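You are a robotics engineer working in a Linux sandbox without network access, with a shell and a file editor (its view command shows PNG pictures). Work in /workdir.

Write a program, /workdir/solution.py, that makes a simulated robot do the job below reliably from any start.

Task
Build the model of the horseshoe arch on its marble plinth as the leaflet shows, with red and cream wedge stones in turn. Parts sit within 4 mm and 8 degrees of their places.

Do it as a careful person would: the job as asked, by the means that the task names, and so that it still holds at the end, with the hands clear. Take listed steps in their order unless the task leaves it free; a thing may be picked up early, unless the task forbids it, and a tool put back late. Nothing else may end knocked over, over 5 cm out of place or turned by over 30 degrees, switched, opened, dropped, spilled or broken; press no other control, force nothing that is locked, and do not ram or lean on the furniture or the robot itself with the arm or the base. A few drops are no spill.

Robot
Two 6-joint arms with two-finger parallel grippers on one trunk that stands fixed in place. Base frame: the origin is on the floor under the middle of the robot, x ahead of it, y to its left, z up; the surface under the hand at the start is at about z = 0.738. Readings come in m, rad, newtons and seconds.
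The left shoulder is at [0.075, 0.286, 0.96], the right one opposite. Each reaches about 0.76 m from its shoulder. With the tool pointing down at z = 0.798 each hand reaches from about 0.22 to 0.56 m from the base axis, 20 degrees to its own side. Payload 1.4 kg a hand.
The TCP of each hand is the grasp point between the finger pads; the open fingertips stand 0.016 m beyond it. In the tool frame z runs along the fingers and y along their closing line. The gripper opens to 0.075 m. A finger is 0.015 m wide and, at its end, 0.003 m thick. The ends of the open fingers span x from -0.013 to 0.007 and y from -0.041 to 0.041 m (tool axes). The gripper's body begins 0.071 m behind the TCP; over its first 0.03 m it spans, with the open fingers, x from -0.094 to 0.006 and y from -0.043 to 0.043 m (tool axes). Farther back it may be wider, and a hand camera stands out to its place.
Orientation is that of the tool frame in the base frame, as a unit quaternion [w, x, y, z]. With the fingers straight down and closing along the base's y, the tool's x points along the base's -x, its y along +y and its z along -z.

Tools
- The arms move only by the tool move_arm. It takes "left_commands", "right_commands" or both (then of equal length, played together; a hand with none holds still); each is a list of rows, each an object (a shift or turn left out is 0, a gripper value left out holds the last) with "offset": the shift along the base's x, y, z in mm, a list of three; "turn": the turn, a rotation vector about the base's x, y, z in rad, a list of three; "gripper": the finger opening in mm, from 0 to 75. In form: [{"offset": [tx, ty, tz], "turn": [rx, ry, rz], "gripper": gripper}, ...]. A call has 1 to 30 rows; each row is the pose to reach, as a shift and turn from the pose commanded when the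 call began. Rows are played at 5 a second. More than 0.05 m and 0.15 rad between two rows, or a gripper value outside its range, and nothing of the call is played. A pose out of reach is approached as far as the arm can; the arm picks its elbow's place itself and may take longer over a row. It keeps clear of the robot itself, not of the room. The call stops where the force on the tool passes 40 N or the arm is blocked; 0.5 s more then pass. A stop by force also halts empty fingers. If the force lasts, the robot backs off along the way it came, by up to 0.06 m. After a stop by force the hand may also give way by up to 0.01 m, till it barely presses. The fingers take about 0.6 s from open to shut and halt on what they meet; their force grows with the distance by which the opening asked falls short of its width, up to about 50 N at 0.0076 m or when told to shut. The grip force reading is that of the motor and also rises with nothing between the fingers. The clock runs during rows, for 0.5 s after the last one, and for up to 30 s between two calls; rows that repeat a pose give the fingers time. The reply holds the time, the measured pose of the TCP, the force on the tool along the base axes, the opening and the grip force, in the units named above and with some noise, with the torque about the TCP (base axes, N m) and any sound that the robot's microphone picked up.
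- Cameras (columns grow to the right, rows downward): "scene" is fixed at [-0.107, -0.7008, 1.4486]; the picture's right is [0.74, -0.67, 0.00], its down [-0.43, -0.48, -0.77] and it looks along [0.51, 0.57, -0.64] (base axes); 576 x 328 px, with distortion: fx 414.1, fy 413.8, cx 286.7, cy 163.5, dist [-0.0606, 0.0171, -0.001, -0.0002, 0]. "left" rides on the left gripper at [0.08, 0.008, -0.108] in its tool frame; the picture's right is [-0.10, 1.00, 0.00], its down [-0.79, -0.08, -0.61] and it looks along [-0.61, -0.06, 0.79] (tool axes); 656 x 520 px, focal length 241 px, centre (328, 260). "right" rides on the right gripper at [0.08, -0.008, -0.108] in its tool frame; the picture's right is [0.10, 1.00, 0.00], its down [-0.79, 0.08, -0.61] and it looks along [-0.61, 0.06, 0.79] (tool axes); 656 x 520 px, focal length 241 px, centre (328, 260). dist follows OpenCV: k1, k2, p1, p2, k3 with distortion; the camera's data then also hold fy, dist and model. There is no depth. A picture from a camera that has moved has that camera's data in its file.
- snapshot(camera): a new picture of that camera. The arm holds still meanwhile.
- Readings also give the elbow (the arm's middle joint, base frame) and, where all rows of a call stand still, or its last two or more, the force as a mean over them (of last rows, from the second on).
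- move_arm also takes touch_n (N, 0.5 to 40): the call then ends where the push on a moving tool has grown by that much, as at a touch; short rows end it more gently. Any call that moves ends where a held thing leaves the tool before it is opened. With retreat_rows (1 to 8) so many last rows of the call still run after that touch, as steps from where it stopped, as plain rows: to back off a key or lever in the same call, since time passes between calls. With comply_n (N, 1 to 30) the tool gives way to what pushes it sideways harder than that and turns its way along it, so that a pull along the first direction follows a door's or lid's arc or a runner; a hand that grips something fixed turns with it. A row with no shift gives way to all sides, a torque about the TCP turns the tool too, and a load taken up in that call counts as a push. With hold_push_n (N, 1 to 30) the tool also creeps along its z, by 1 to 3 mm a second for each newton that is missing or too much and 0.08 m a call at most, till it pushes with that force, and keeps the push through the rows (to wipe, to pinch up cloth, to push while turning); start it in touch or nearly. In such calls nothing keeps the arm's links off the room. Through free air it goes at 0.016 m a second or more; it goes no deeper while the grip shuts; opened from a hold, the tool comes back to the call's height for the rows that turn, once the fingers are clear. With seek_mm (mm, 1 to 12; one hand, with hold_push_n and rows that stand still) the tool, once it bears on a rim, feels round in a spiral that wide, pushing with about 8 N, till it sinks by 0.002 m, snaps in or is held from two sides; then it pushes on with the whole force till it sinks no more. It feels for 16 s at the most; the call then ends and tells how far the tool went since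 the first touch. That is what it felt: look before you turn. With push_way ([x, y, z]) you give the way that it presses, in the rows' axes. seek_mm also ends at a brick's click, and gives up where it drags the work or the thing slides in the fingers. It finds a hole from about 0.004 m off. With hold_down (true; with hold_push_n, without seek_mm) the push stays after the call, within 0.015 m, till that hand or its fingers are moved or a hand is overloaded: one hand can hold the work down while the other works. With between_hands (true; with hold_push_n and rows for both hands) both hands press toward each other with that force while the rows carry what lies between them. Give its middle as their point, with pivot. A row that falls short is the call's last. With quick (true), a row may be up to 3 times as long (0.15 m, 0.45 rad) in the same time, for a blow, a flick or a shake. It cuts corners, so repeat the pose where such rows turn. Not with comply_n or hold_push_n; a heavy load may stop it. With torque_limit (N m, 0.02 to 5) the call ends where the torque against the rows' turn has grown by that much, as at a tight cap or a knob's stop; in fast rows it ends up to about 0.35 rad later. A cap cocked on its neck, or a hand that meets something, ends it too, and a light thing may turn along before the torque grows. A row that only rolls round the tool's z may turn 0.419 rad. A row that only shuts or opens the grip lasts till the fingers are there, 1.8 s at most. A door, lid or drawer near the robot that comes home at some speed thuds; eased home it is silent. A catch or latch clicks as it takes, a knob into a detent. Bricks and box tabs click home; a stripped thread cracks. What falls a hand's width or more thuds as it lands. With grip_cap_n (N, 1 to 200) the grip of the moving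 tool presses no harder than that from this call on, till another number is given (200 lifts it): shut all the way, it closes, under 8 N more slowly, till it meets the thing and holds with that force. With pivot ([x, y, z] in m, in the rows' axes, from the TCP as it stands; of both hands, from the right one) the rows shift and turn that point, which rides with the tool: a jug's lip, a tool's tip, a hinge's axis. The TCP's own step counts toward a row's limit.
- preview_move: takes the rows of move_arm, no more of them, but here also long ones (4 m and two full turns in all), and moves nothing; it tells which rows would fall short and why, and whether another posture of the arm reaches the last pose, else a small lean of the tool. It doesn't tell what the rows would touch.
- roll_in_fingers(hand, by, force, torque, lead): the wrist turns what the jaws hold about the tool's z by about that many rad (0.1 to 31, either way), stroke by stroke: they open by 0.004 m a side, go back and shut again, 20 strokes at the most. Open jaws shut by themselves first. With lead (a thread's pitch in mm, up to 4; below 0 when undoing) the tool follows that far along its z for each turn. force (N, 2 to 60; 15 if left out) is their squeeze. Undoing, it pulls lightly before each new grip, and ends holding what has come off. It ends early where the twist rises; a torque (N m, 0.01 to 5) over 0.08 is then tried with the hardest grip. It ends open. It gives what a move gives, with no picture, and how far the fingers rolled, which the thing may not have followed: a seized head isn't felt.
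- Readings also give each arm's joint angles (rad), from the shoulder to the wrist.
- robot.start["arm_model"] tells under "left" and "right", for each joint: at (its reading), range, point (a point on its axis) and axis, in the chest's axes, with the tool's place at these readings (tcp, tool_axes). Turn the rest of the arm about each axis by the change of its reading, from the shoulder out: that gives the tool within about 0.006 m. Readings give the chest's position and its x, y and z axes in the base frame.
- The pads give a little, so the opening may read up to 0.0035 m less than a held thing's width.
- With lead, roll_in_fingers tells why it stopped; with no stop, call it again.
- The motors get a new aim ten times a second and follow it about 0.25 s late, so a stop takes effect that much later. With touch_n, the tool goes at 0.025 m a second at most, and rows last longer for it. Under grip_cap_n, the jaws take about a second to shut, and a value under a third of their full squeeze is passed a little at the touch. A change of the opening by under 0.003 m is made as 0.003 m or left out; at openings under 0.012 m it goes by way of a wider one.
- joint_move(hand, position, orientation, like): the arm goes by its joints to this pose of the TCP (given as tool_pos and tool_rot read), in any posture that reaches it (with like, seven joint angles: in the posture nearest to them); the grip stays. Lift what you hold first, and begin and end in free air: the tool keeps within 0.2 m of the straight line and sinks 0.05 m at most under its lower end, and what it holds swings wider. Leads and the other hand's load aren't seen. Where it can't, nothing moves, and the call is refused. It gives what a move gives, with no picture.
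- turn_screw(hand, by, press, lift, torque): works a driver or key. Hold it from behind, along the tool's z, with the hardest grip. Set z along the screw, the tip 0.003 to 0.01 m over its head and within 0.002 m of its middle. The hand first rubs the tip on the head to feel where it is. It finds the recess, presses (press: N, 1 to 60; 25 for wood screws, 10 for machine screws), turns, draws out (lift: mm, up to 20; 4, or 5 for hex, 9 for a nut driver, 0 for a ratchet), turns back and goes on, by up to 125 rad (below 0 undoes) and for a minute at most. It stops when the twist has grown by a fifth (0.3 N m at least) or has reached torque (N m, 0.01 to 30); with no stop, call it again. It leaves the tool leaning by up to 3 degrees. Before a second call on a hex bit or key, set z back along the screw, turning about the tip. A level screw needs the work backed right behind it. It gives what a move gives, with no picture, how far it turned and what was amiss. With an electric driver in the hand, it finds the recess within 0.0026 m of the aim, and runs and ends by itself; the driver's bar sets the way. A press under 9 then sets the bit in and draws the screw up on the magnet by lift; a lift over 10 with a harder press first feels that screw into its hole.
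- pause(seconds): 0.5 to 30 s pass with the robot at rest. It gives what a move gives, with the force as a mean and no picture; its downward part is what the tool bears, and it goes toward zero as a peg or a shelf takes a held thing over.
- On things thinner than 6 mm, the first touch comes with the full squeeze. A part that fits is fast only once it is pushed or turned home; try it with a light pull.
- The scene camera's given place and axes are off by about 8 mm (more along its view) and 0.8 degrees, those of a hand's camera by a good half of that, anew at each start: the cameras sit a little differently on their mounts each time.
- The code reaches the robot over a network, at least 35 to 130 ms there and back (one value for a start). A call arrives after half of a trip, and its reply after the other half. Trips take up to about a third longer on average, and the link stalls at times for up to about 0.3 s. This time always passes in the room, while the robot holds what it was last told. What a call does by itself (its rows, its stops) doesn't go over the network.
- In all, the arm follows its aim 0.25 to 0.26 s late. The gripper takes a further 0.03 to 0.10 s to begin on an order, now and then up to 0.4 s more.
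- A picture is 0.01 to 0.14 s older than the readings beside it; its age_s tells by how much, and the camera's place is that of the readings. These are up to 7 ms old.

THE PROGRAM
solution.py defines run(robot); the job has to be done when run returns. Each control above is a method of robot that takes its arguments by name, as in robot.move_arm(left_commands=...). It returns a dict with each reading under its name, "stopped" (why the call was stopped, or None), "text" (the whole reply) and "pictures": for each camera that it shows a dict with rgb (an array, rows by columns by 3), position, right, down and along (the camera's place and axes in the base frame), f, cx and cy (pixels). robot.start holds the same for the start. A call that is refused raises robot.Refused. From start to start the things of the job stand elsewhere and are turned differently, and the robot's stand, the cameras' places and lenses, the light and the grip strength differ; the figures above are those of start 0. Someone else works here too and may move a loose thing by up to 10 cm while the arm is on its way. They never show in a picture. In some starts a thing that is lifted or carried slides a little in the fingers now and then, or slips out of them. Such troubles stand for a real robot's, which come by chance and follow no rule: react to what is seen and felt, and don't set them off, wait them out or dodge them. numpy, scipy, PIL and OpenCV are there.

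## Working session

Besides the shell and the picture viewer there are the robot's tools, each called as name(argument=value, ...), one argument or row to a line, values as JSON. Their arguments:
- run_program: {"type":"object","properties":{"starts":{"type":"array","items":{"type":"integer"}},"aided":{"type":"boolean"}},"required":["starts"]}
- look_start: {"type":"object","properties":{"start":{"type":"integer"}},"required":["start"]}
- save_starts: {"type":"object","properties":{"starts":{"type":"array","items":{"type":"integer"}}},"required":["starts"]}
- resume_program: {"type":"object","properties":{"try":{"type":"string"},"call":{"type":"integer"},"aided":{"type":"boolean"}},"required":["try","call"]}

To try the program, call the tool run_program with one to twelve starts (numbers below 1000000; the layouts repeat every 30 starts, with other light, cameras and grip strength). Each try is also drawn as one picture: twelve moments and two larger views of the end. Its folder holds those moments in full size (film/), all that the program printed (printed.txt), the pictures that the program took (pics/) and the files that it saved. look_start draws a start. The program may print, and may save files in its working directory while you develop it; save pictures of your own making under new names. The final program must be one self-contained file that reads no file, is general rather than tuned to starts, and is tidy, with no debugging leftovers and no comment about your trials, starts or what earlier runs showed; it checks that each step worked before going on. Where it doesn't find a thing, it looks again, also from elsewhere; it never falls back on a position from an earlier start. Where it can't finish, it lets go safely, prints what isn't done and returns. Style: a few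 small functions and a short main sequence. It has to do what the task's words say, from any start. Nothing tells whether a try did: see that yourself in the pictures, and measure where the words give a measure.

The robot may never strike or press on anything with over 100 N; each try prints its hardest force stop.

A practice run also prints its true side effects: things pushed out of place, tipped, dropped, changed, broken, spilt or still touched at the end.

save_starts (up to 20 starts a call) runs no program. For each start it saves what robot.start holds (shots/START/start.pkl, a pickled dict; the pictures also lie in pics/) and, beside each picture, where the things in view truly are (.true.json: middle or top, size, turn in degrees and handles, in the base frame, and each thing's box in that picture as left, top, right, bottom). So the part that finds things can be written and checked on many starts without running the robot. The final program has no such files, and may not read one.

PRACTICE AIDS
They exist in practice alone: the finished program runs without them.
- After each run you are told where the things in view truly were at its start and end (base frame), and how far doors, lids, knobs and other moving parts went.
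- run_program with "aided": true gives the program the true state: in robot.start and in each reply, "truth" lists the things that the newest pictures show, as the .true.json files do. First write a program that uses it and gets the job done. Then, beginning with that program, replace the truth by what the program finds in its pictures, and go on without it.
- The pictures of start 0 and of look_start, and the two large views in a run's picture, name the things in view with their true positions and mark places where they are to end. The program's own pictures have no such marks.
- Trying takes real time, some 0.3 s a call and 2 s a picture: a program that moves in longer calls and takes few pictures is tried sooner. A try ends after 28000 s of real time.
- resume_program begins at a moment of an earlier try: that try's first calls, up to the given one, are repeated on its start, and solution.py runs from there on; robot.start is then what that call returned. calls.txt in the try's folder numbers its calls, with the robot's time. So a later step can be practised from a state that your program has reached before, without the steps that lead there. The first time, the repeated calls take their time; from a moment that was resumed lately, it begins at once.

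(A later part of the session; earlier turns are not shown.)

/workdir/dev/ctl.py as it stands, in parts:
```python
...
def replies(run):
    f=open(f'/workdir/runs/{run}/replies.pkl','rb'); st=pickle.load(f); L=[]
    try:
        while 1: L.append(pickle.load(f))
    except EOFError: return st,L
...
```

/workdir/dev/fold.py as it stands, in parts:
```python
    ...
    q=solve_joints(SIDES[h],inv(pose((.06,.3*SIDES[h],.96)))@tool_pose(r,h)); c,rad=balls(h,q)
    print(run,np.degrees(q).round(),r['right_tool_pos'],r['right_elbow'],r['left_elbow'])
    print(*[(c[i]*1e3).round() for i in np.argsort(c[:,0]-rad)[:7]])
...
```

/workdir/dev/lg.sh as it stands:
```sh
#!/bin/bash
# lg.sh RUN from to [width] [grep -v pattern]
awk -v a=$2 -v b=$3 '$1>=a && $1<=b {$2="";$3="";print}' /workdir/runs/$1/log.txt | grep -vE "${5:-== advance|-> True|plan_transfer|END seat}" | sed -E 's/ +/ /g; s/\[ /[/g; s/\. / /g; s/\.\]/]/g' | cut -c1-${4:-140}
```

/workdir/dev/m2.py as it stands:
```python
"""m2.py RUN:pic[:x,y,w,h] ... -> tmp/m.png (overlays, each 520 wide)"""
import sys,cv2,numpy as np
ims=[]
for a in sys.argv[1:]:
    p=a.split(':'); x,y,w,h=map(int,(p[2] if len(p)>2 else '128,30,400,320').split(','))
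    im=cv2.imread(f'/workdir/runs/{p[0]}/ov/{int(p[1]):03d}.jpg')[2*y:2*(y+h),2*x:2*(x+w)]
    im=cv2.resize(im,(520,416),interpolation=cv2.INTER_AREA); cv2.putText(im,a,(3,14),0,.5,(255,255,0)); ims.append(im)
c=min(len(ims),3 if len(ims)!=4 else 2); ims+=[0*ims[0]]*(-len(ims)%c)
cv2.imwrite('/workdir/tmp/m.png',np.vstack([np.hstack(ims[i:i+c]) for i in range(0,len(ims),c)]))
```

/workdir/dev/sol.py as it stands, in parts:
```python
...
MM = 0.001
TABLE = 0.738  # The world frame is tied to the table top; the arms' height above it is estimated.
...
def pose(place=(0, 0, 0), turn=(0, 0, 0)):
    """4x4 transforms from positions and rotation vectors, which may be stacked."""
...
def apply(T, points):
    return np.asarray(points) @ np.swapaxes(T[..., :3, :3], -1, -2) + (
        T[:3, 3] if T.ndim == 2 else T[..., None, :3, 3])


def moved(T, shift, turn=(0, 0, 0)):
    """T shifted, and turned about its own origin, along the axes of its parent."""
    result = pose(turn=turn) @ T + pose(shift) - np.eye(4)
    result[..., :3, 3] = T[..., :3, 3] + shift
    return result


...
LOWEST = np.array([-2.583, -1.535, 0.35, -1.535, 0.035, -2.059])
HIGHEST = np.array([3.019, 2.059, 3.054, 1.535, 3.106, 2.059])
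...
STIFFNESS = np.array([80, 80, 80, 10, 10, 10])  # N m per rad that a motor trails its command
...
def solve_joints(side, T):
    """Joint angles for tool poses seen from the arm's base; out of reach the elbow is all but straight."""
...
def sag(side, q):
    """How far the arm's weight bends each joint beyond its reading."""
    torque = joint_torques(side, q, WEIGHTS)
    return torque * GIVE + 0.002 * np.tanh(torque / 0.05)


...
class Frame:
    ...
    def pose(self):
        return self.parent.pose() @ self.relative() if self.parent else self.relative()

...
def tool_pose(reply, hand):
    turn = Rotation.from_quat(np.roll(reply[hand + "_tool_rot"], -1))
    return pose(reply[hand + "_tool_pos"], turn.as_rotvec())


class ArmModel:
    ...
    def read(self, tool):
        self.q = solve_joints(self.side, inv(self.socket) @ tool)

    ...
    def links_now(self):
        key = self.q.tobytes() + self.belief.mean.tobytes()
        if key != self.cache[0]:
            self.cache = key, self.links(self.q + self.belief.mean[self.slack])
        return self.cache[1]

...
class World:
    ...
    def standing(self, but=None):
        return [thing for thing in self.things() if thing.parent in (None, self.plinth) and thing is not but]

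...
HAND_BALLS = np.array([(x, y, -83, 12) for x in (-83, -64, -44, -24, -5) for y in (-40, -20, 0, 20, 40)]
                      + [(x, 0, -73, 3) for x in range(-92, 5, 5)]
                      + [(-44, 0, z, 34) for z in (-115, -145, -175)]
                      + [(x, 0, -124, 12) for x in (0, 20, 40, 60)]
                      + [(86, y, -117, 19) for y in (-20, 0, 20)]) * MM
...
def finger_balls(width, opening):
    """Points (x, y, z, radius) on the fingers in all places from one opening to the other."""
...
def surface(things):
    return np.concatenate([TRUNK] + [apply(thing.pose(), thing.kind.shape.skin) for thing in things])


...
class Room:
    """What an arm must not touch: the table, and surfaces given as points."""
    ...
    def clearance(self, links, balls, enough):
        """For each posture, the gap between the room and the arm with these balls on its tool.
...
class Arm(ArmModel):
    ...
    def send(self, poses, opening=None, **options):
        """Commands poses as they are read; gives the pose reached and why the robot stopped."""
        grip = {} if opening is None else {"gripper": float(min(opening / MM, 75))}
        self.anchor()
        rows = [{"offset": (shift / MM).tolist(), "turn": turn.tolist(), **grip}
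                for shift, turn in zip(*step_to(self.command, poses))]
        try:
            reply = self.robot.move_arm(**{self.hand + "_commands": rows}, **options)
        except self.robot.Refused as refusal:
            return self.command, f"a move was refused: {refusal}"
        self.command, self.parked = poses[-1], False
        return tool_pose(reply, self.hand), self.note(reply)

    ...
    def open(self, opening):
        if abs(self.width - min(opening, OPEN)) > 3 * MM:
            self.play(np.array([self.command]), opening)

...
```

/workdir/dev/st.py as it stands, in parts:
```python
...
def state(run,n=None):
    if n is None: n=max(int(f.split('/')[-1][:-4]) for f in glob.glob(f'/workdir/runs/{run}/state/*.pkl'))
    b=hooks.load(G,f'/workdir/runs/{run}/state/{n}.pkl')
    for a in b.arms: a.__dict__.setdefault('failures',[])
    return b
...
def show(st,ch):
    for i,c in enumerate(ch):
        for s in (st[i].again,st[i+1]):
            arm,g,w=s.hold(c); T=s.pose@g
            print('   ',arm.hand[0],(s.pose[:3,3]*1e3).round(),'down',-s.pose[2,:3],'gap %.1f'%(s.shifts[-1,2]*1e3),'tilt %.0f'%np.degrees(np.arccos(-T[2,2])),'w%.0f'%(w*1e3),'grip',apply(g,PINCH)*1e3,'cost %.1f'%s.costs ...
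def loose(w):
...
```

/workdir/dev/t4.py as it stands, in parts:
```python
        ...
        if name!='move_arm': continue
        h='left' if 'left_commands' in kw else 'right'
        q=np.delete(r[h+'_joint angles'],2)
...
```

```bash
cd /workdir/dev; ./lg.sh 039_start223 325 460 170; ./lg.sh 039_start213 20 80 170 "== advance|-> True|plan_transfer|look_at" | head -40
```

```text
326 pic103 r off [2.3 0.7 7.7] [12 -21 5] w37.0 n18 tym 0.87/0.9 spr 0.78/0.7 load [-0 0.1 0.5 -0.9 -5.2 4.4]
328 pic104 r off [1.8 0.4 8.5] [15 -19 6] w37.0 n18 tym 0.85/0.9 spr 0.76/0.7 load [-0 0.1 0.5 -0.9 -6.1 4.3]
328 -> False
330 pic105 r off [0.2 -0.9 0 ] [-0 4 -4] w37.0 n18 tym 0.87/0.9 spr 0.76/0.7 load [0 0.1 0.5 -0.7 -6.3 4.6]
330 advance_to right [0 0 20] [0 0 1000] 0.0035
332 pic106 r off [-0.1 -1.1 1 ] [2 2 -4] w37.0 n18 tym 0.76/0.8 spr 0.83/0.7 load [-0 0.1 0.5 -0.7 -5.4 4.5]
332 advance_to right [0 0 0] [0 0 1000] 0.0025
335 pic107 r off [0.3 -2.6 4.3] [9 -1 -4] w37.0 n18 mar 0.84/0.0 tym 0.74/0.7 spr 0.83/0.7 load [0 0.1 0.5 -0.4 -4.5 4.4]
337 pic108 r off [0.5 -2.5 5.3] [9 3 -3] w37.0 n18 mar 0.78/0.0 tym 0.75/0.7 spr 0.86/0.7 load [0 0.1 0.5 0.1 -4.6 4.7]
339 pic109 r off [0.4 -2.6 6.3] [11 2 -4] w37.0 n18 mar 0.85/0.0 tym 0.73/0.7 spr 0.88/0.7 load [0 0.1 0.5 0.3 -3.3 5.2]
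339 -> False
341 !! SETBACK the tympanum panel did not go in
341 PRINT Setback: the tympanum panel did not go in
341 -> [[St(tympanum [506 -69 920]) St(tympanum [506 -67 878])] [361]]
341 place St(tympanum [506 -67 878]) 361 right tilt 66 grip [1.4 0.1 56.2] w37 cost 5.6 q [11 30 93 22 32 -50]
343 pic110 r off [0.2 -1.1 -3.1] [-2 8 2] w37.0 n18 tym 0.89/0.9 spr 0.70/0.5 LOW capital[511 5] load [-0 0.1 0.5 0.6 -5.3 5.5]
343 look_at [506 -67 738]
345 pic111 r off [0.8 -0.3 1.5] [9 -7 1] w37.0 n18 mar 0.79/0.3 tym 0.88/0.9 spr 0.72/1.0 load [1.4 0.1 -4.1 4.3 -6.3 5.8]
345 !! SETBACK the model does not show where it was
345 PRINT Setback: the model does not show where it was
345 -> [[St(tympanum [389 -89 914]) St(tympanum [505 -67 878])] [361]]
345 place St(tympanum [505 -67 878]) 361 right tilt 66 grip [2.8 0.1 60.8] w37 cost 7.5 q [11 29 92 24 32 -50]
347 pic112 r off [1.1 0.3 -3.2] [-6 6 3] w37.0 n18 tym 0.87/0.9 spr 0.70/0.4 LOW capital[511 5] load [1.1 0.1 -4.1 4.4 -3.3 5.9]
347 inspect [springer[510 0]] [right]
347 look_at [510 0 889] [right] [256 -45 1008]
349 pic113 r off [1 -1.7 0.1] [5 4 4] w37.0 n18 mar 0.74/0.2 tym 0.83/0.9 spr 0.71/1.0 load [1.1 0.1 -4.1 5.7 -2.6 5.7]
349 look_at [511 -0 888] None [256 -45 1008]
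351 pic114 r off [2.3 2.7 -1.3] [0 1 0] w37.0 n18 mar 0.68/0.3 tym 0.78/0.9 spr 0.79/1.0 load [1 0.1 -4.2 5.8 -0.3 5.1]
351 look_at [511 -0 888] None [256 -45 1008]
353 pic115 r off [-0.2 1.4 4.2] [0 -6 -4] w37.0 n18 mar 0.86/0.2 tym 0.85/0.9 spr 0.80/1.0 load [1.1 0.1 -4.2 5.2 -1.5 5 ]
353 look_at [511 0 888] None [256 -45 1008]
356 pic116 l off [0.1 1.1 -0.4] [-1 1 1] w43.8 n18 mar 0.73/0.6 spr 0.31/1.0 cap 0.60/0.6 LOW springer[511 -0]
356 arch s7[-0.6,0.2,-0.6]17m84
356 !! SETBACK the springer block seems to have moved
356 PRINT Setback: the springer block seems to have moved
356 -> [[St(tympanum [173 -474 982]) St(tympanum [472 -401 738]) St(tympanum [506 -67 878])] [361 235]]
356 place St(tympanum [472 -401 738]) 361 right tilt 66 grip [-2.4 -0.1 60.8] w37 cost 3.8 q [-22 29 152 -66 74 -7]
359 pic117 r off [0.5 -2.2 1.8] [3 -3 -12] w37.0 n18 mar 0.57/0.1 tym 0.86/0.9 red 0.69/0.5 load [1.1 0.1 -4.2 4.6 -2 4.9]
364 pic118 r off [0.1 0.1 -1.2] [-0 1 -2] w51.0 n18 mar 0.60/0.1 tym 0.94/0.8 red 0.76/0.6
364 -> [[St(tympanum [472 -400 738]) St(tympanum [506 -67 878])] [234]]
364 pick St(tympanum [472 -400 738]) 234 right tilt 36 grip [0 0 58] w37 cost 1.7 q [-17 23 125 -4 83 -11]
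366 pic119 r off [1.2 -1.4 2.4] [4 -8 -4] w51.0 n18 mar 0.62/0.2 tym 0.91/1.0 red 0.70/1.0
369 pic120 r off [0.7 1 -0.2] [2 -5 0] w51.0 n18 mar 0.65/0.1 tym 0.83/1.0 red 0.68/1.0
372 pic121 r off [-0.6 0.6 -3.8] [3 4 -1] w37.0 n18 mar 0.62/0.2 tym 0.96/0.9 red 0.58/1.0 load [-0.6 -0 0.8 -0.9 -15.3 3 ]
372 -> [[St(tympanum [471 -400 775]) St(tympanum [506 -67 878])] [361]]
372 place St(tympanum [506 -67 878]) 361 right tilt 35 grip [-1.4 -0 57 ] w37 cost 3.8 q [21 39 62 60 61 -56]
374 pic122 r off [-0.6 -1.2 -3.3] [-4 10 -5] w37.0 n18 mar 0.81/0.1 tym 0.99/0.9 spr 0.69/0.4 load [-0.5 -0 0.6 -0.1 -11.8 4 ]
376 pic123 r off [-0.6 1.2 3 ] [2 -4 3] w37.0 n18 mar 0.62/0.2 tym 0.99/0.9 spr 0.65/0.4 load [-0.5 -0 0.7 0.3 -10.7 4 ]
378 pic124 r off [-0.1 -0.1 0.6] [-1 -4 2] w37.0 n18 mar 0.80/0.2 tym 0.97/0.9 spr 0.70/0.5 load [-0.5 -0 0.6 0.4 -9.4 4 ]
378 advance_to right [0 0 20] [0 0 1000] 0.0035
380 pic125 r off [0.3 -0.3 -2 ] [-1 -2 2] w37.0 n18 mar 0.92/0.1 tym 1.01/0.9 spr 0.71/0.5 load [-0.4 -0 0.6 0.6 -7.4 3.8]
380 advance_to right [0 0 0] [0 0 1000] 0.0025
383 pic126 r off [-0.9 -2.1 4.6] [-1 -3 -2] w37.0 n18 mar 0.96/0.1 tym 0.97/0.8 spr 0.61/0.6 load [-0.5 -0 0.5 0.6 -5.6 3.8]
385 pic127 r off [-0.9 -2.4 5.6] [-2 -3 -2] w37.0 n18 mar 0.95/0.1 tym 0.98/0.8 spr 0.66/0.6 load [-0.5 -0 0.5 0.5 -5.4 3.7]
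387 pic128 r off [-1 -2.4 6.5] [-1 -4 -2] w37.0 n18 mar 0.96/0.1 tym 0.99/0.8 spr 0.70/0.6 load [-0.5 -0 0.4 0.3 -5.5 3.7]
387 -> False
389 !! SETBACK the tympanum panel did not go in
389 PRINT Setback: the tympanum panel did not go in
389 -> [[St(tympanum [507 -68 925]) St(tympanum [506 -67 878])] [361]]
389 place St(tympanum [506 -67 878]) 361 right tilt 36 grip [-1.3 -0 57.4] w37 cost 5.8 q [21 39 62 59 60 -56]
391 pic129 r off [0.8 -0.8 3 ] [-5 -6 -1] w37.0 n18 mar 0.83/0.2 tym 1.00/0.9 spr 0.65/0.4 load [-0.4 -0 0.5 0.2 -5.4 3.9]
393 pic130 r off [0.4 -0.4 0.6] [-0 -2 2] w37.0 n18 mar 0.84/0.2 tym 1.01/0.9 spr 0.66/0.5 load [-0.4 -0 0.5 0.3 -4.9 3.8]
393 advance_to right [0 0 20] [0 0 1000] 0.0035
395 pic131 r off [0.6 -0.9 -0.3] [-0 -1 -1] w37.0 n18 mar 0.95/0.1 tym 0.95/0.9 spr 0.68/0.5 load [-0.4 -0 0.5 0.6 -4.2 3.7]
395 advance_to right [0 0 0] [0 0 1000] 0.0025
398 pic132 r off [-0.6 -2.2 4.5] [-1 2 -2] w37.0 n18 mar 1.00/0.1 tym 1.00/0.8 spr 0.73/0.6 load [-0.4 -0 0.5 0.8 -3 3.5]
400 pic133 r off [-0.9 -2.3 5.5] [-0 -1 -2] w37.0 n18 mar 0.97/0.1 tym 0.99/0.8 spr 0.75/0.6 load [-0.4 0 0.5 1.1 -2.7 3.5]
402 pic134 r off [-1 -2.4 6.4] [2 -3 -2] w37.0 n18 mar 0.97/0.1 tym 1.02/0.8 spr 0.73/0.6 load [-0.4 -0 0.4 1.3 -3 3.5]
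402 -> False
404 !! SETBACK the tympanum panel did not go in
404 PRINT Setback: the tympanum panel did not go in
404 -> [[St(tympanum [507 -68 925]) St(tympanum [506 -67 878])] [361]]
404 place St(tympanum [506 -67 878]) 361 right tilt 36 grip [-1.2 0 57.4] w37 cost 7.7 q [21 39 63 59 60 -56]
406 pic135 r off [0.4 -0.1 2.7] [0 -5 -2] w37.0 n18 mar 0.67/0.2 tym 0.99/0.9 spr 0.64/0.4 load [-0.4 -0 0.6 0.9 -3.5 3.8]
408 pic136 r off [-0 1.2 -1.1] [2 -2 3] w37.0 n18 mar 0.69/0.2 tym 0.99/0.9 spr 0.65/0.5 load [-0.4 -0 0.5 1 -2.8 3.9]
410 pic137 r off [-0.4 -0.6 1.4] [1 -2 -1] w37.0 n18 mar 0.87/0.2 tym 1.01/0.9 spr 0.66/0.5 load [-0.4 -0 0.5 1.1 -2 3.8]
410 advance_to right [0 0 20] [0 0 1000] 0.0035
412 pic138 r off [0.3 -0.1 -2 ] [-2 4 -1] w37.0 n18 mar 0.94/0.1 tym 0.98/0.9 spr 0.70/0.5 load [-0.2 -0 0.6 1.5 0.4 3.5]
412 advance_to right [0 0 0] [0 0 1000] 0.0025
415 pic139 r off [-0.9 -2.3 4.7] [-1 0 -1] w37.0 n18 mar 0.99/0.1 tym 0.99/0.8 spr 0.75/0.6 load [-0.2 -0 0.5 1.4 2.5 3.2]
417 pic140 r off [-1.2 -2.4 5.4] [-0 -3 -1] w37.0 n18 mar 0.95/0.1 tym 1.02/0.8 spr 0.74/0.6 load [-0.3 -0 0.5 1.6 2.8 3.2]
419 pic141 r off [-1.1 -2.4 6.3] [-0 -2 -1] w37.0 n18 mar 0.98/0.1 tym 1.01/0.8 spr 0.74/0.6 load [-0.3 -0 0.5 1.7 3.1 3.3]
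419 -> False
421 !! SETBACK the tympanum panel did not go in
421 PRINT Setback: the tympanum panel did not go in
421 -> [[St(tympanum [507 -69 923]) St(tympanum [506 -67 878])] [361]]
421 place St(tympanum [506 -67 878]) 361 right tilt 36 grip [-1 0 57.4] w37 cost 9.7 q [20 39 63 58 60 -56]
423 pic142 r off [1.2 -0.4 -2.2] [-4 -1 1] w37.0 n18 mar 0.93/0.2 tym 0.99/0.9 spr 0.66/0.4 load [-0.3 -0 0.5 1.2 1.5 3.7]
425 pic143 r off [0 -1 -2.3] [-1 4 -0] w37.0 n18 mar 0.71/0.1 tym 1.00/0.9 spr 0.66/0.5 load [-0.3 -0 0.5 1.2 1.9 3.6]
427 pic144 r off [0 -0.4 -1.4] [-1 2 -3] w37.0 n18 mar 0.61/0.2 tym 0.99/0.9 spr 0.63/0.5 load [-0.3 -0 0.5 1 1.9 3.5]
427 advance_to right [0 0 20] [0 0 1000] 0.0035
429 pic145 r off [-0.5 -1 -3.4] [-2 4 2] w37.0 n18 mar 0.99/0.1 tym 0.94/0.8 spr 0.72/0.5 load [-0.3 -0 0.5 1.6 1.6 3.3]
429 advance_to right [0 0 0] [0 0 1000] 0.0025
432 pic146 r off [-1.2 -2.3 4.6] [-2 -4 -2] w37.0 n18 mar 0.96/0.1 tym 0.98/0.8 spr 0.71/0.6 load [-0.3 -0 0.5 2.1 1.9 3.1]
434 pic147 r off [-1.2 -2.3 5.5] [-1 -3 -3] w37.0 n18 mar 0.96/0.1 tym 1.01/0.8 spr 0.72/0.6 load [-0.3 -0 0.4 2.6 2 3.2]
436 pic148 r off [-1.2 -2.3 6.4] [-1 -2 -3] w37.0 n18 mar 0.95/0.1 tym 1.00/0.8 spr 0.72/0.6 load [-0.3 -0 0.4 2.8 2.5 3.3]
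436 -> False
438 !! SETBACK the tympanum panel did not go in
438 PRINT Setback: the tympanum panel did not go in
438 -> [[St(tympanum [506 -68 923]) St(tympanum [400 235 738]) St(tympanum [506 -68 878])] [361 49]]
438 place St(tympanum [400 235 738]) 361 right tilt 36 grip [1.1 0 57.4] w37 cost 5.9 q [58 69 41 32 91 2]
440 pic149 r off [-1.5 3.1 4.1] [5 -5 -0] w37.0 n18 tym 0.95/0.9 cre 0.86/0.9 load [-0.2 -0 0.4 2 0.9 4 ]
445 pic150 r off [-0.3 -0.4 -2.8] [-5 -2 -3] w51.0 n18 tym 1.00/1.0 cre 0.84/1.0
445 inspect [springer[500 -135] springer[512 -0]]
445 look_at [506 -68 888] None [257 -45 1008]
447 pic151 r off [0.6 1.9 -2 ] [7 10 11] w51.0 n18 mar 0.71/0.4 spr 0.34/1.0 cap 0.52/0.6 LOW springer[512 0]
447 look_at [511 1 888] None [257 -45 1008]
449 pic152 r off [-0.3 -0.1 -1.4] [-3 -2 -3] w51.0 n18 mar 0.88/0.4 spr 0.73/1.0 spr 0.79/1.0
449 arch s6[0.4,-0.2,-0.2]0m79 s7[-0.8,-0.3,-0.3]17m72
449 -> [[St(springer [512 5 870]) St(springer [512 5 870])] [708]]
449 pick St(springer [512 5 870]) 708 right tilt 36 grip [1 0 20] w30 cost 1.9 q [30 42 69 38 71 -30]
451 pic153 r off [-2.4 -0.8 0.9] [3 -3 -0] w43.0 n18 mar 0.80/0.2 spr 0.74/1.0 cap 0.67/0.5
454 pic154 r off [-0.1 -1.9 -2 ] [-3 -1 -1] w43.0 n18 mar 0.73/0.2 spr 0.78/1.0 cap 0.56/0.5
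456 pic155 r off [0.7 -1.6 0.9] [-1 -1 -2] w43.0 n18 mar 0.78/0.2 spr 0.74/1.0 cap 0.64/0.5
460 pic156 r off [0.3 -0.9 -2.2] [-3 0 -1] w29.9 n18 mar 0.81/0.2 spr 0.82/0.8 cap 0.72/0.9 load [0.3 -0.1 0.1 6.8 -5.5 -3.6]
460 -> [[St(springer [513 6 911]) St(springer [512 5 870])] [1201]]
460 place St(springer [512 5 870]) 1201 right tilt 36 grip [-0.6 0.1 20.6] w30 cost 3.8 q [28 48 58 51 63 -48]
21 pic9 l off [0.3 -2.9 -0.2] [-6 -1 -9] w74.9 n18 mar 0.74/0.7 spr 0.80/1.0 tym 0.80/1.0
21 draw_plinth_near
21 plan_stand [left right]
21 -> [567 118 738]
21 pull_rod -0.072 [-35 -0 0]
23 pic10 l off [0.1 0.8 4.2] [-0 -3 8] w30.4 n18 mar 0.85/0.8 red 0.74/1.0 sha 0.79/1.0
26 pic11 l off [1.7 -0.8 5.6] [-3 -10 -5] w30.4 n18 mar 0.59/0.9 cre 0.75/0.4 red 0.73/0.4
28 pic12 l off [2 -0.5 5.5] [-3 -11 -3] w30.4 n18 mar 0.58/0.9 cre 0.74/0.4 red 0.73/0.4
30 pic13 l off [1.8 -0.5 5.4] [-4 -9 -4] w30.4 n18 mar 0.59/0.9 cre 0.76/0.4 red 0.75/0.4
32 pic14 l off [2.3 -0.3 5.5] [-4 -11 -3] w30.4 n18 mar 0.60/0.9 cre 0.74/0.4 red 0.75/0.4
33 !! SETBACK the hand does not get to its place
33 PRINT Setback: the hand does not get to its place
33 draw_plinth_near
33 pull_rod -0.072 [-35 -0 0]
35 pic15 l off [-1.3 -1.1 -5.6] [0 8 -1] w30.4 n18 mar 0.86/0.8 red 0.76/1.0 sha 0.79/1.0
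38 pic16 l off [1.4 -0.7 5.3] [-4 -6 -6] w30.4 n18 mar 0.59/0.9 cre 0.76/0.4 red 0.75/0.4
40 pic17 l off [2.3 -0.5 5.3] [-4 -12 -3] w30.4 n18 mar 0.60/0.9 cre 0.76/0.4 red 0.72/0.4
42 pic18 l off [2.4 -0.2 5.4] [-4 -12 -1] w30.4 n18 mar 0.61/0.9 cre 0.77/0.4 red 0.73/0.4
44 pic19 l off [1.7 -0.3 4.9] [-3 -10 -1] w30.4 n18 mar 0.61/0.9 cre 0.77/0.4 red 0.71/0.4
51 pic20 l off [0.9 -1.4 -5.1] [1 5 -3] w29.6 n18 mar 0.90/0.8 red 0.60/0.3 cre 0.91/0.2
51 pull_rod 0.072 [-28 -7 0]
53 pic21 l off [-0.3 -1.1 0.9] [-4 -0 -2] w29.6 n18 mar 0.87/0.4 red 0.81/1.0 sha 0.84/1.0
56 pic22 l off [1.5 -1.3 4.7] [-5 -10 -1] w29.6 n18 mar 0.86/0.5 red 0.93/0.8 red 0.86/0.5
58 pic23 l off [1.3 -1.2 4.6] [-3 -9 -1] w29.6 n18 mar 0.87/0.5 red 0.92/0.8 red 0.87/0.5
60 pic24 l off [1.8 -1.2 4.8] [-4 -9 2] w29.6 n18 mar 0.87/0.5 red 0.92/0.8 red 0.88/0.5
62 pic25 l off [1.9 -1.4 4.6] [-4 -11 4] w29.6 n18 mar 0.87/0.5 red 0.93/0.8 red 0.88/0.5
63 !! SETBACK the hand does not get to its place
63 PRINT Setback: the hand does not get to its place
63 draw_plinth_near
63 pull_rod 0.072 [-27 -6 0]
65 pic26 l off [-1.2 -0.8 -6.2] [4 5 2] w29.6 n18 mar 0.86/0.4 red 0.80/1.0 sha 0.85/1.0
68 pic27 l off [3.2 -1.5 5.3] [-8 -17 -2] w29.6 n18 mar 0.89/0.5 red 0.88/0.7 red 0.90/0.5
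70 pic28 l off [3 -1.2 5.3] [-4 -15 2] w29.6 n18 mar 0.88/0.5 red 0.90/0.7 red 0.87/0.5
72 pic29 l off [1.8 -1.1 5 ] [-2 -6 0] w29.6 n18 mar 0.88/0.5 red 0.91/0.8 red 0.89/0.5
74 pic30 l off [2.1 -1.3 4.8] [-3 -10 2] w29.6 n18 mar 0.87/0.5 red 0.92/0.8 red 0.90/0.5
75 !! SETBACK the hand does not get to its place
75 PRINT Setback: the hand does not get to its place
75 draw_plinth_near
75 pull_rod 0.072 [-27 -6 0]
77 pic31 l off [-0.5 -0.5 -6.7] [3 8 2] w29.6 n18 mar 0.88/0.4 red 0.78/1.0 sha 0.82/1.0
```

```bash
cd /workdir/dev; export OMP_NUM_THREADS=1; python m2.py 039_start213:12 039_start213:23; python rp.py 039_start213 22 33 | cut -c1-220; cat src/50_planning.py | sed -n 1,135p
```

```text
22 l 11 cmd [ 184 -224  -47] got [ 185 -222  -43] at [594 192 931] F [ 3 -1  1] w30.4  
24 l 30 cmd [   0    2 -136] got [   2    0 -137] at [596 192 794] F [2 0 1] w30.4  
25 l 7 cmd [ 0 -2 -2] got [-1 -1  0] at [595 191 794] F [0 1 2] w30.4  
27 l 14 cmd [0 0 0] got [0 1 0] at [595 191 795] F [1 0 1] w30.4  
29 l 14 cmd [0 0 0] got [ 0 -1  0] at [594 191 794] F [-3  2  2] w30.4  
31 l 14 cmd [0 0 0] got [1 1 0] at [595 192 795] F [-3  0  2] w30.4  
33 l 19 cmd [  0   0 138] got [ -3  -1 127] at [592 191 922] F [-1  1 -1] w30.4  
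# ---------------------------------------------------------------- planning

GAPE = 14 * MM  # how much wider than a part the fingers open
HOVER = 0.04
TRANSFER_COST = 3
TRUNK = np.concatenate([skin(box(*extent).reshape(-1, 3), 0.015) for extent in (
    ((0, 145), (-430, 430), (790, 870)), ((30, 100), (-25, 25), (870, 1400)),
    ((100, 162), (220, 430), (790, 885)), ((100, 162), (-430, -220), (790, 885)))])
HAND_BALLS = np.array([(x, y, -83, 12) for x in (-83, -64, -44, -24, -5) for y in (-40, -20, 0, 20, 40)]
                      + [(x, 0, -73, 3) for x in range(-92, 5, 5)]
                      + [(-44, 0, z, 34) for z in (-115, -145, -175)]
                      + [(x, 0, -124, 12) for x in (0, 20, 40, 60)]
                      + [(86, y, -117, 19) for y in (-20, 0, 20)]) * MM
HAND_CORNERS = np.r_[HAND_BALLS[[0, 4, 20, 24, -3, -1]], grid((5.5, -6), (18, -18), [16], [0]) * MM,
                     grid([-95], (18, -18), [-51], [2]) * MM]
SIGHT = np.linspace((0.08, 0, -0.108), PINCH, 30)[4:-4]  # the line from the camera to the fingertips


def finger_balls(width, opening):
    """Points (x, y, z, radius) on the fingers in all places from one opening to the other."""
    corners = np.roll(FINGER_SIDE, 1, 0)[:7] * MM
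    line = np.concatenate([np.linspace(a, b, int(norm(b - a) / (4 * MM)) + 1, endpoint=False)
                           for a, b in zip(corners, corners[1:])])
    x, z, thick = line[(line[:, 1] > -0.016) | (np.arange(len(line)) % 2 == 0)].T
    layers = np.linspace(width / 2 + 0 * thick, opening / 2 + thick, 3)
    return np.concatenate([np.c_[x, s * y, z, 2 * MM * (z < -0.016)] for y in layers for s in (1, -1)])


def arm_balls(links):
    """Centres and radii of balls round the forearm and the wrist."""
    places = {2: [(-0.03, 0, 0), (-0.06, 0, 0.06), (-0.06, 0, 0.11), (-0.06, 0, 0.16), (-0.06, 0, 0.2)],
              3: [(0, 0, 0), (-0.04, 0, 0.035), (-0.062, 0, WRIST)]}
    centres = np.concatenate([apply(links[:, i], points) for i, points in places.items()], 1)
    return centres, np.full(centres.shape[1], 0.044)


def leeway(q):
    return np.minimum(q - LOWEST, HIGHEST - q).min(-1)


def surface(things):
    return np.concatenate([TRUNK] + [apply(thing.pose(), thing.kind.shape.skin) for thing in things])


def arm_surface(arm):
    links = arm.links_now()
    centres = np.r_[arm_balls(links[None])[0][0], apply(links[-1], HAND_BALLS[:, :3]), links[:, :3, 3]]
    return (centres[:, None] + 0.05 * unit(RANDOM.normal(size=(60, 3)))).reshape(-1, 3)


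class Room:
    """What an arm must not touch: the table, and surfaces given as points."""

    def __init__(self, *surfaces):
        self.tree = cKDTree(np.concatenate(surfaces), leafsize=32)

    def clearance(self, links, balls, enough):
        """For each posture, the gap between the room and the arm with these balls on its tool.

        Where the tool is the only link given, only the hand is checked.
        """
        gap = np.full(len(links), float(enough))
        hand = [HAND_BALLS[-10:], HAND_BALLS[25:-10], HAND_BALLS[:25], balls[::5], balls]
        for group in [None] * (links.shape[1] > 1) + hand:
            for some in np.array_split(np.flatnonzero(gap > 0), len(gap) // 500 + 1):
                centres, radii = arm_balls(links[some]) if group is None else (
                    apply(links[some, -1], group[:, :3]), group[:, 3])
                distance = self.tree.query(centres, eps=0.03, distance_upper_bound=enough + radii.max())[0]
                height = (centres[..., 2] - TABLE) * np.where(radii > 0, 1, 2.2)  # fingertips may go lower
                gap[some] = np.minimum(gap[some], (np.minimum(distance, height) - radii).min(1))
        return gap.clip(min=0)

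    def blinds(self, tools):
        """For each tool pose, whether the room keeps the camera from seeing the fingertips."""
        return np.isfinite(self.tree.query(apply(tools, SIGHT), distance_upper_bound=3 * MM)[0]).any(1)


def route(arm, room, start, goal, balls):
    """Joint postures from start to goal, by way of a raised posture near each, or None."""
    def raised(q):
        T = arm.links(q)[-1]
        inward = unit((arm.socket - T)[:3, 3] * (1, 1, 0))
        shifts = grid([0.03, 0.07, 0.12, 0.18, 0.25, 0.32], [0, 0.12]) @ [Z, inward]
        return [q, *arm.joints_for(moved(T, shifts)).clip(LOWEST + 0.08, HIGHEST - 0.08)]

    def leg(a, b):
        ends = link_poses(arm.side, np.array([a, b]))
        length = norm(ends[0, -1, :3, 3] - ends[1, -1, :3, 3]) + 0.1 * norm(b - a)
        gap = room.clearance(arm.links(np.linspace(a, b, int(length / 0.012) + 2)), balls, 0.035)
        floor = np.clip(min(gap[0] if a is start else 1, gap[-1] if b is goal else 1) - 1.5 * MM, None, 8 * MM)
        return length * (1 + 25 * np.mean((1 - gap / 0.035) ** 2)) if gap.min() > floor else np.inf

    best = (np.inf, None)
    firsts, lasts = [(leg(start, a), a) for a in raised(start)], [(leg(b, goal), b) for b in raised(goal)]
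    for (up, a), (down, b) in sorted(product(firsts, lasts), key=lambda pair: pair[0][0] + pair[1][0]):
        if up + down + 0.2 * norm(b - a) < best[0]:
            best = min(best, (up + leg(a, b) + down, [start, a, b, goal]), key=lambda way: way[0])
    return best[1]


class Station:
    """A pose at which a part is taken or left, with the cost of each arm and grasp there.

    The shifts lead in from free air.  The owner is the part that is taken, or the seat.  A wide
    station is turned against its part, which the fingers turn square as they shut from wide open.
    """

    def __init__(self, kind, T, arms, room, shifts=(HOVER * Z, 0 * Z), cost=0, owner=None, wide=False):
        self.kind, self.pose, self.arms, self.room = kind, T, arms, room
        self.shifts, self.owner, self.wide, self.checked = np.array(shifts), owner, wide, False
        self.again = self  # the station at which the part is taken after it was left here
        tools = T @ kind.likes @ kind.grasps[:, None]
        usable = tools[..., 2, 2] < -0.2
        if isinstance(owner, Seat):
            usable = (tools[..., 2, 2] < 0.3) & (kind.costs[:, None] < 2)
        usable &= (tools[..., 2, :3] @ HAND_CORNERS[:, :3].T - HAND_CORNERS[:, 3]).min(2) + tools[..., 2, 3] > (
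            TABLE + MM - self.shifts[:, 2].min())
        self.costs = np.full((len(arms), *usable.shape), np.inf, np.float32)
        for costs, arm in zip(self.costs, arms):
            q = arm.joints_for(self.path(tools[usable]))
            free, needed = leeway(q).min(0), 0.04 * kind.margins[usable.nonzero()[0]]
            costs[usable] = np.where(free > needed, 2 * np.exp(-free.clip(0) / 0.1), np.inf)
            costs[usable] += (0.7 / q[..., 2].min(0)) ** 4  # a stretched arm is unsteady
            for failed in arm.failures:
                costs += 2 * np.exp(-(((tools - failed) * (3, 3, 3, 30)) ** 2).sum((2, 3)))
        tilt = np.arccos(-tools[..., 2, 2].clip(-1, 1))
        self.costs += cost + TRANSFER_COST / 2 + kind.costs[:, None] + 0.4 * tilt ** 2

    def path(self, tools):
        return tools + (pose(self.shifts) - np.eye(4))[:, None]

    def check(self):
        """Adds what it costs to come near other things."""
        for (costs, arm), width in product(zip(self.costs, self.arms), set(self.kind.widths)):
            grasp, like = np.nonzero(np.isfinite(costs) & (self.kind.widths == width)[:, None])
```

View /workdir/tmp/m.png

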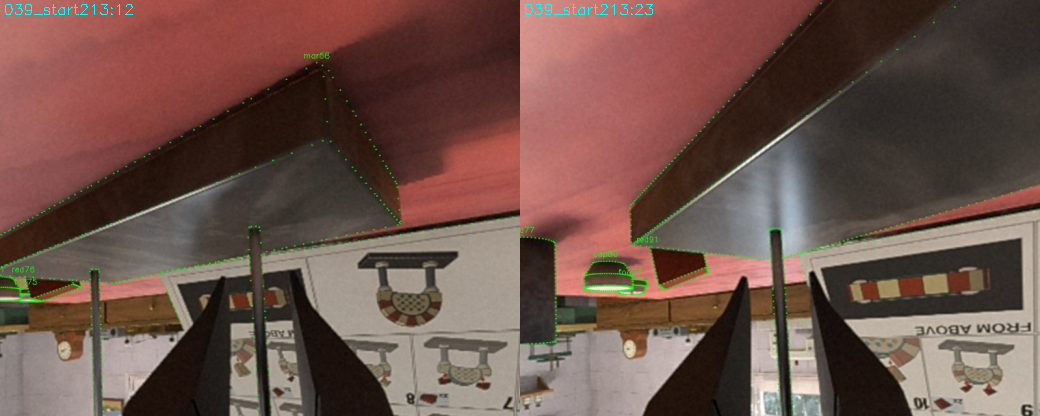

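```bash
cd /workdir/dev; export OMP_NUM_THREADS=1; cat > t9.py <<'E'
from st import *
from sol import *
run='039_start213'; st,L=replies(run)
b=state(run,33); arm=b.arms[0]
np.set_printoptions(precision=1)
cmd=tool_pose(st,'left')
for n,name,kw,r in L[:80]:
    if name=='move_arm' and kw.get('left_commands'):
        row=kw['left_commands'][-1]; cmd=moved(cmd,np.array(row['offset'])*MM,np.array(row['turn']))
        if n in (25,27,29,31,37,39,41,55,57,59,67,69,71):
            qc=solve_joints(1,inv(arm.socket)@cmd); q=solve_joints(1,inv(arm.socket)@tool_pose(r,'left'))
            arm.read(tool_pose(r,'left')); T=arm.pose()
            hb=apply(T,HAND_BALLS[:,:3])[:,2]-HAND_BALLS[:,3]-TABLE
            lk=arm.links_now()
            print(n,np.degrees(q).round(),'res mrad',(q-qc-sag(1,q))*1e3,'tilt %.0f'%np.degrees(np.arccos(-T[2,2])),'low %.0f'%(hb.min()*1e3),hb.argmin(),'clear %.0f'%(1e3*Room(surface(b.world.standing())).clearance(lk[None],finger_balls(.03,.03),.05)[0]),'elbow',np.round(r['left_elbow'],3)*1e3)
print(np.degrees(LOWEST),np.degrees(HIGHEST),STIFFNESS)
E
python t9.py
```

```text
25 [  9.  45.  97.  -8.  77. -10.] res mrad [ -1.1 -18.   -4.1 -10.4  -8.8  -4.1] tilt 49 low 51 52 clear 6 elbow [ 264.  269. 1147.]
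27 [  9.  45.  98.  -9.  78. -10.] res mrad [ -1.2 -18.7  -3.  -13.4  -5.3  -1. ] tilt 49 low 51 52 clear 7 elbow [ 264.  270. 1147.]
29 [  9.  45.  97.  -8.  78. -10.] res mrad [ -1.  -17.6  -6.9  -5.6  -7.3  -2. ] tilt 48 low 52 52 clear 7 elbow [ 264.  269. 1147.]
31 [  8.  45.  97.  -8.  78. -10.] res mrad [ -2.2 -17.5  -6.8  -8.2  -6.5  -3.6] tilt 49 low 52 52 clear 7 elbow [ 264.  270. 1147.]
37 [  9.  45.  97.  -8.  78. -10.] res mrad [  0.1 -17.5  -6.4  -4.1  -7.   -1.8] tilt 48 low 52 52 clear 6 elbow [ 264.  269. 1147.]
39 [  9.  45.  98.  -9.  78. -10.] res mrad [ -0.1 -17.4  -3.4 -14.   -4.6  -0.4] tilt 49 low 51 52 clear 7 elbow [ 264.  269. 1147.]
41 [  9.  45.  98.  -9.  78. -10.] res mrad [ -1.3 -17.6  -3.8 -13.2  -5.5  -1.2] tilt 49 low 51 52 clear 7 elbow [ 264.  269. 1147.]
55 [23. 53. 82. -2. 85. -3.] res mrad [  2.8 -16.6  -2.9 -12.6   2.9   0.2] tilt 49 low 51 52 clear 10 elbow [ 271.  210. 1120.]
57 [23. 53. 82. -2. 85. -3.] res mrad [  1.9 -16.4  -4.6  -9.8  -1.   -1.1] tilt 48 low 51 52 clear 9 elbow [ 271.  210. 1121.]
59 [23. 53. 82. -2. 85. -3.] res mrad [  0.5 -15.7  -5.  -11.9   0.7  -1.1] tilt 49 low 51 52 clear 10 elbow [ 271.  210. 1120.]
67 [23. 53. 82. -2. 85. -3.] res mrad [ -0.5 -14.7  -4.7 -20.   -1.6  -1.8] tilt 49 low 51 52 clear 9 elbow [ 271.  210. 1120.]
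69 [23. 53. 82. -2. 85. -3.] res mrad [  1.3 -13.9  -9.8 -11.3   3.7   0.1] tilt 49 low 52 52 clear 10 elbow [ 271.  210. 1120.]
71 [23. 53. 82. -1. 85. -3.] res mrad [  1.4 -14.2 -11.7  -3.4   0.4  -0.1] tilt 48 low 52 52 clear 10 elbow [ 271.  210. 1120.]
[-148.   -87.9   20.1  -87.9    2.  -118. ] [173.  118.  175.   87.9 178.  118. ] [80 80 80 10 10 10]
```

```bash
cd /workdir/dev; export OMP_NUM_THREADS=1; cat > t9.py <<'E'
import glob,re,numpy as np,collections
D=collections.defaultdict(list)
for f in sorted(glob.glob('/workdir/runs/039_*/log.txt')+glob.glob('/workdir/runs/02[1-9]_*/log.txt')):
    for l in open(f):
        if ' load [' in l:
            m=re.findall(r'(\w{3}) (\d\.\d\d)/(\d\.\d)',l); m=[x for x in m if x[0]!='mar']
            if m and float(m[0][2])>.5: D[m[0][0]].append((float(m[0][1]),f.split('/')[-2],l.split()[0]))
for k,v in D.items():
    a=np.array([x[0] for x in v]); print(k,len(a),np.percentile(a,[0,1,5,25,50]).round(2),[(x[0],x[1][:3]+x[1][9:],x[2]) for x in sorted(v) if x[0]<.45][:24])
E
python t9.py
```

```text
red 1344 [0.16 0.56 0.67 0.79 0.84] [(0.16, '02178', '837'), (0.19, '02178', '691'), (0.24, '02175', '596'), (0.31, '02183', '405'), (0.34, '02492', '551'), (0.4, '02175', '599'), (0.44, '039215', '661')]
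foo 620 [0.49 0.55 0.61 0.69 0.76] []
sha 467 [0.43 0.55 0.67 0.74 0.79] [(0.43, '02369', '118')]
cap 520 [0.33 0.42 0.47 0.6  0.66] [(0.33, '039213', '249'), (0.36, '039213', '230'), (0.38, '039213', '325'), (0.4, '039213', '346'), (0.42, '02374', '200'), (0.42, '02374', '204'), (0.42, '039213', '367'), (0.43, '039213', '321'), (0.44, '02362', '311'), (0.44, '02492', '243'), (0.44, '039212', '280'), (0.44, '039213', '285'), (0.44, '039213', '319')]
spr 545 [0.51 0.59 0.68 0.76 0.8 ] []
tym 361 [0.6  0.65 0.73 0.83 0.9 ] []
cre 757 [0.32 0.52 0.71 0.81 0.88] [(0.32, '02492', '575'), (0.4, '02175', '538'), (0.42, '02175', '520'), (0.44, '02175', '522')]
```

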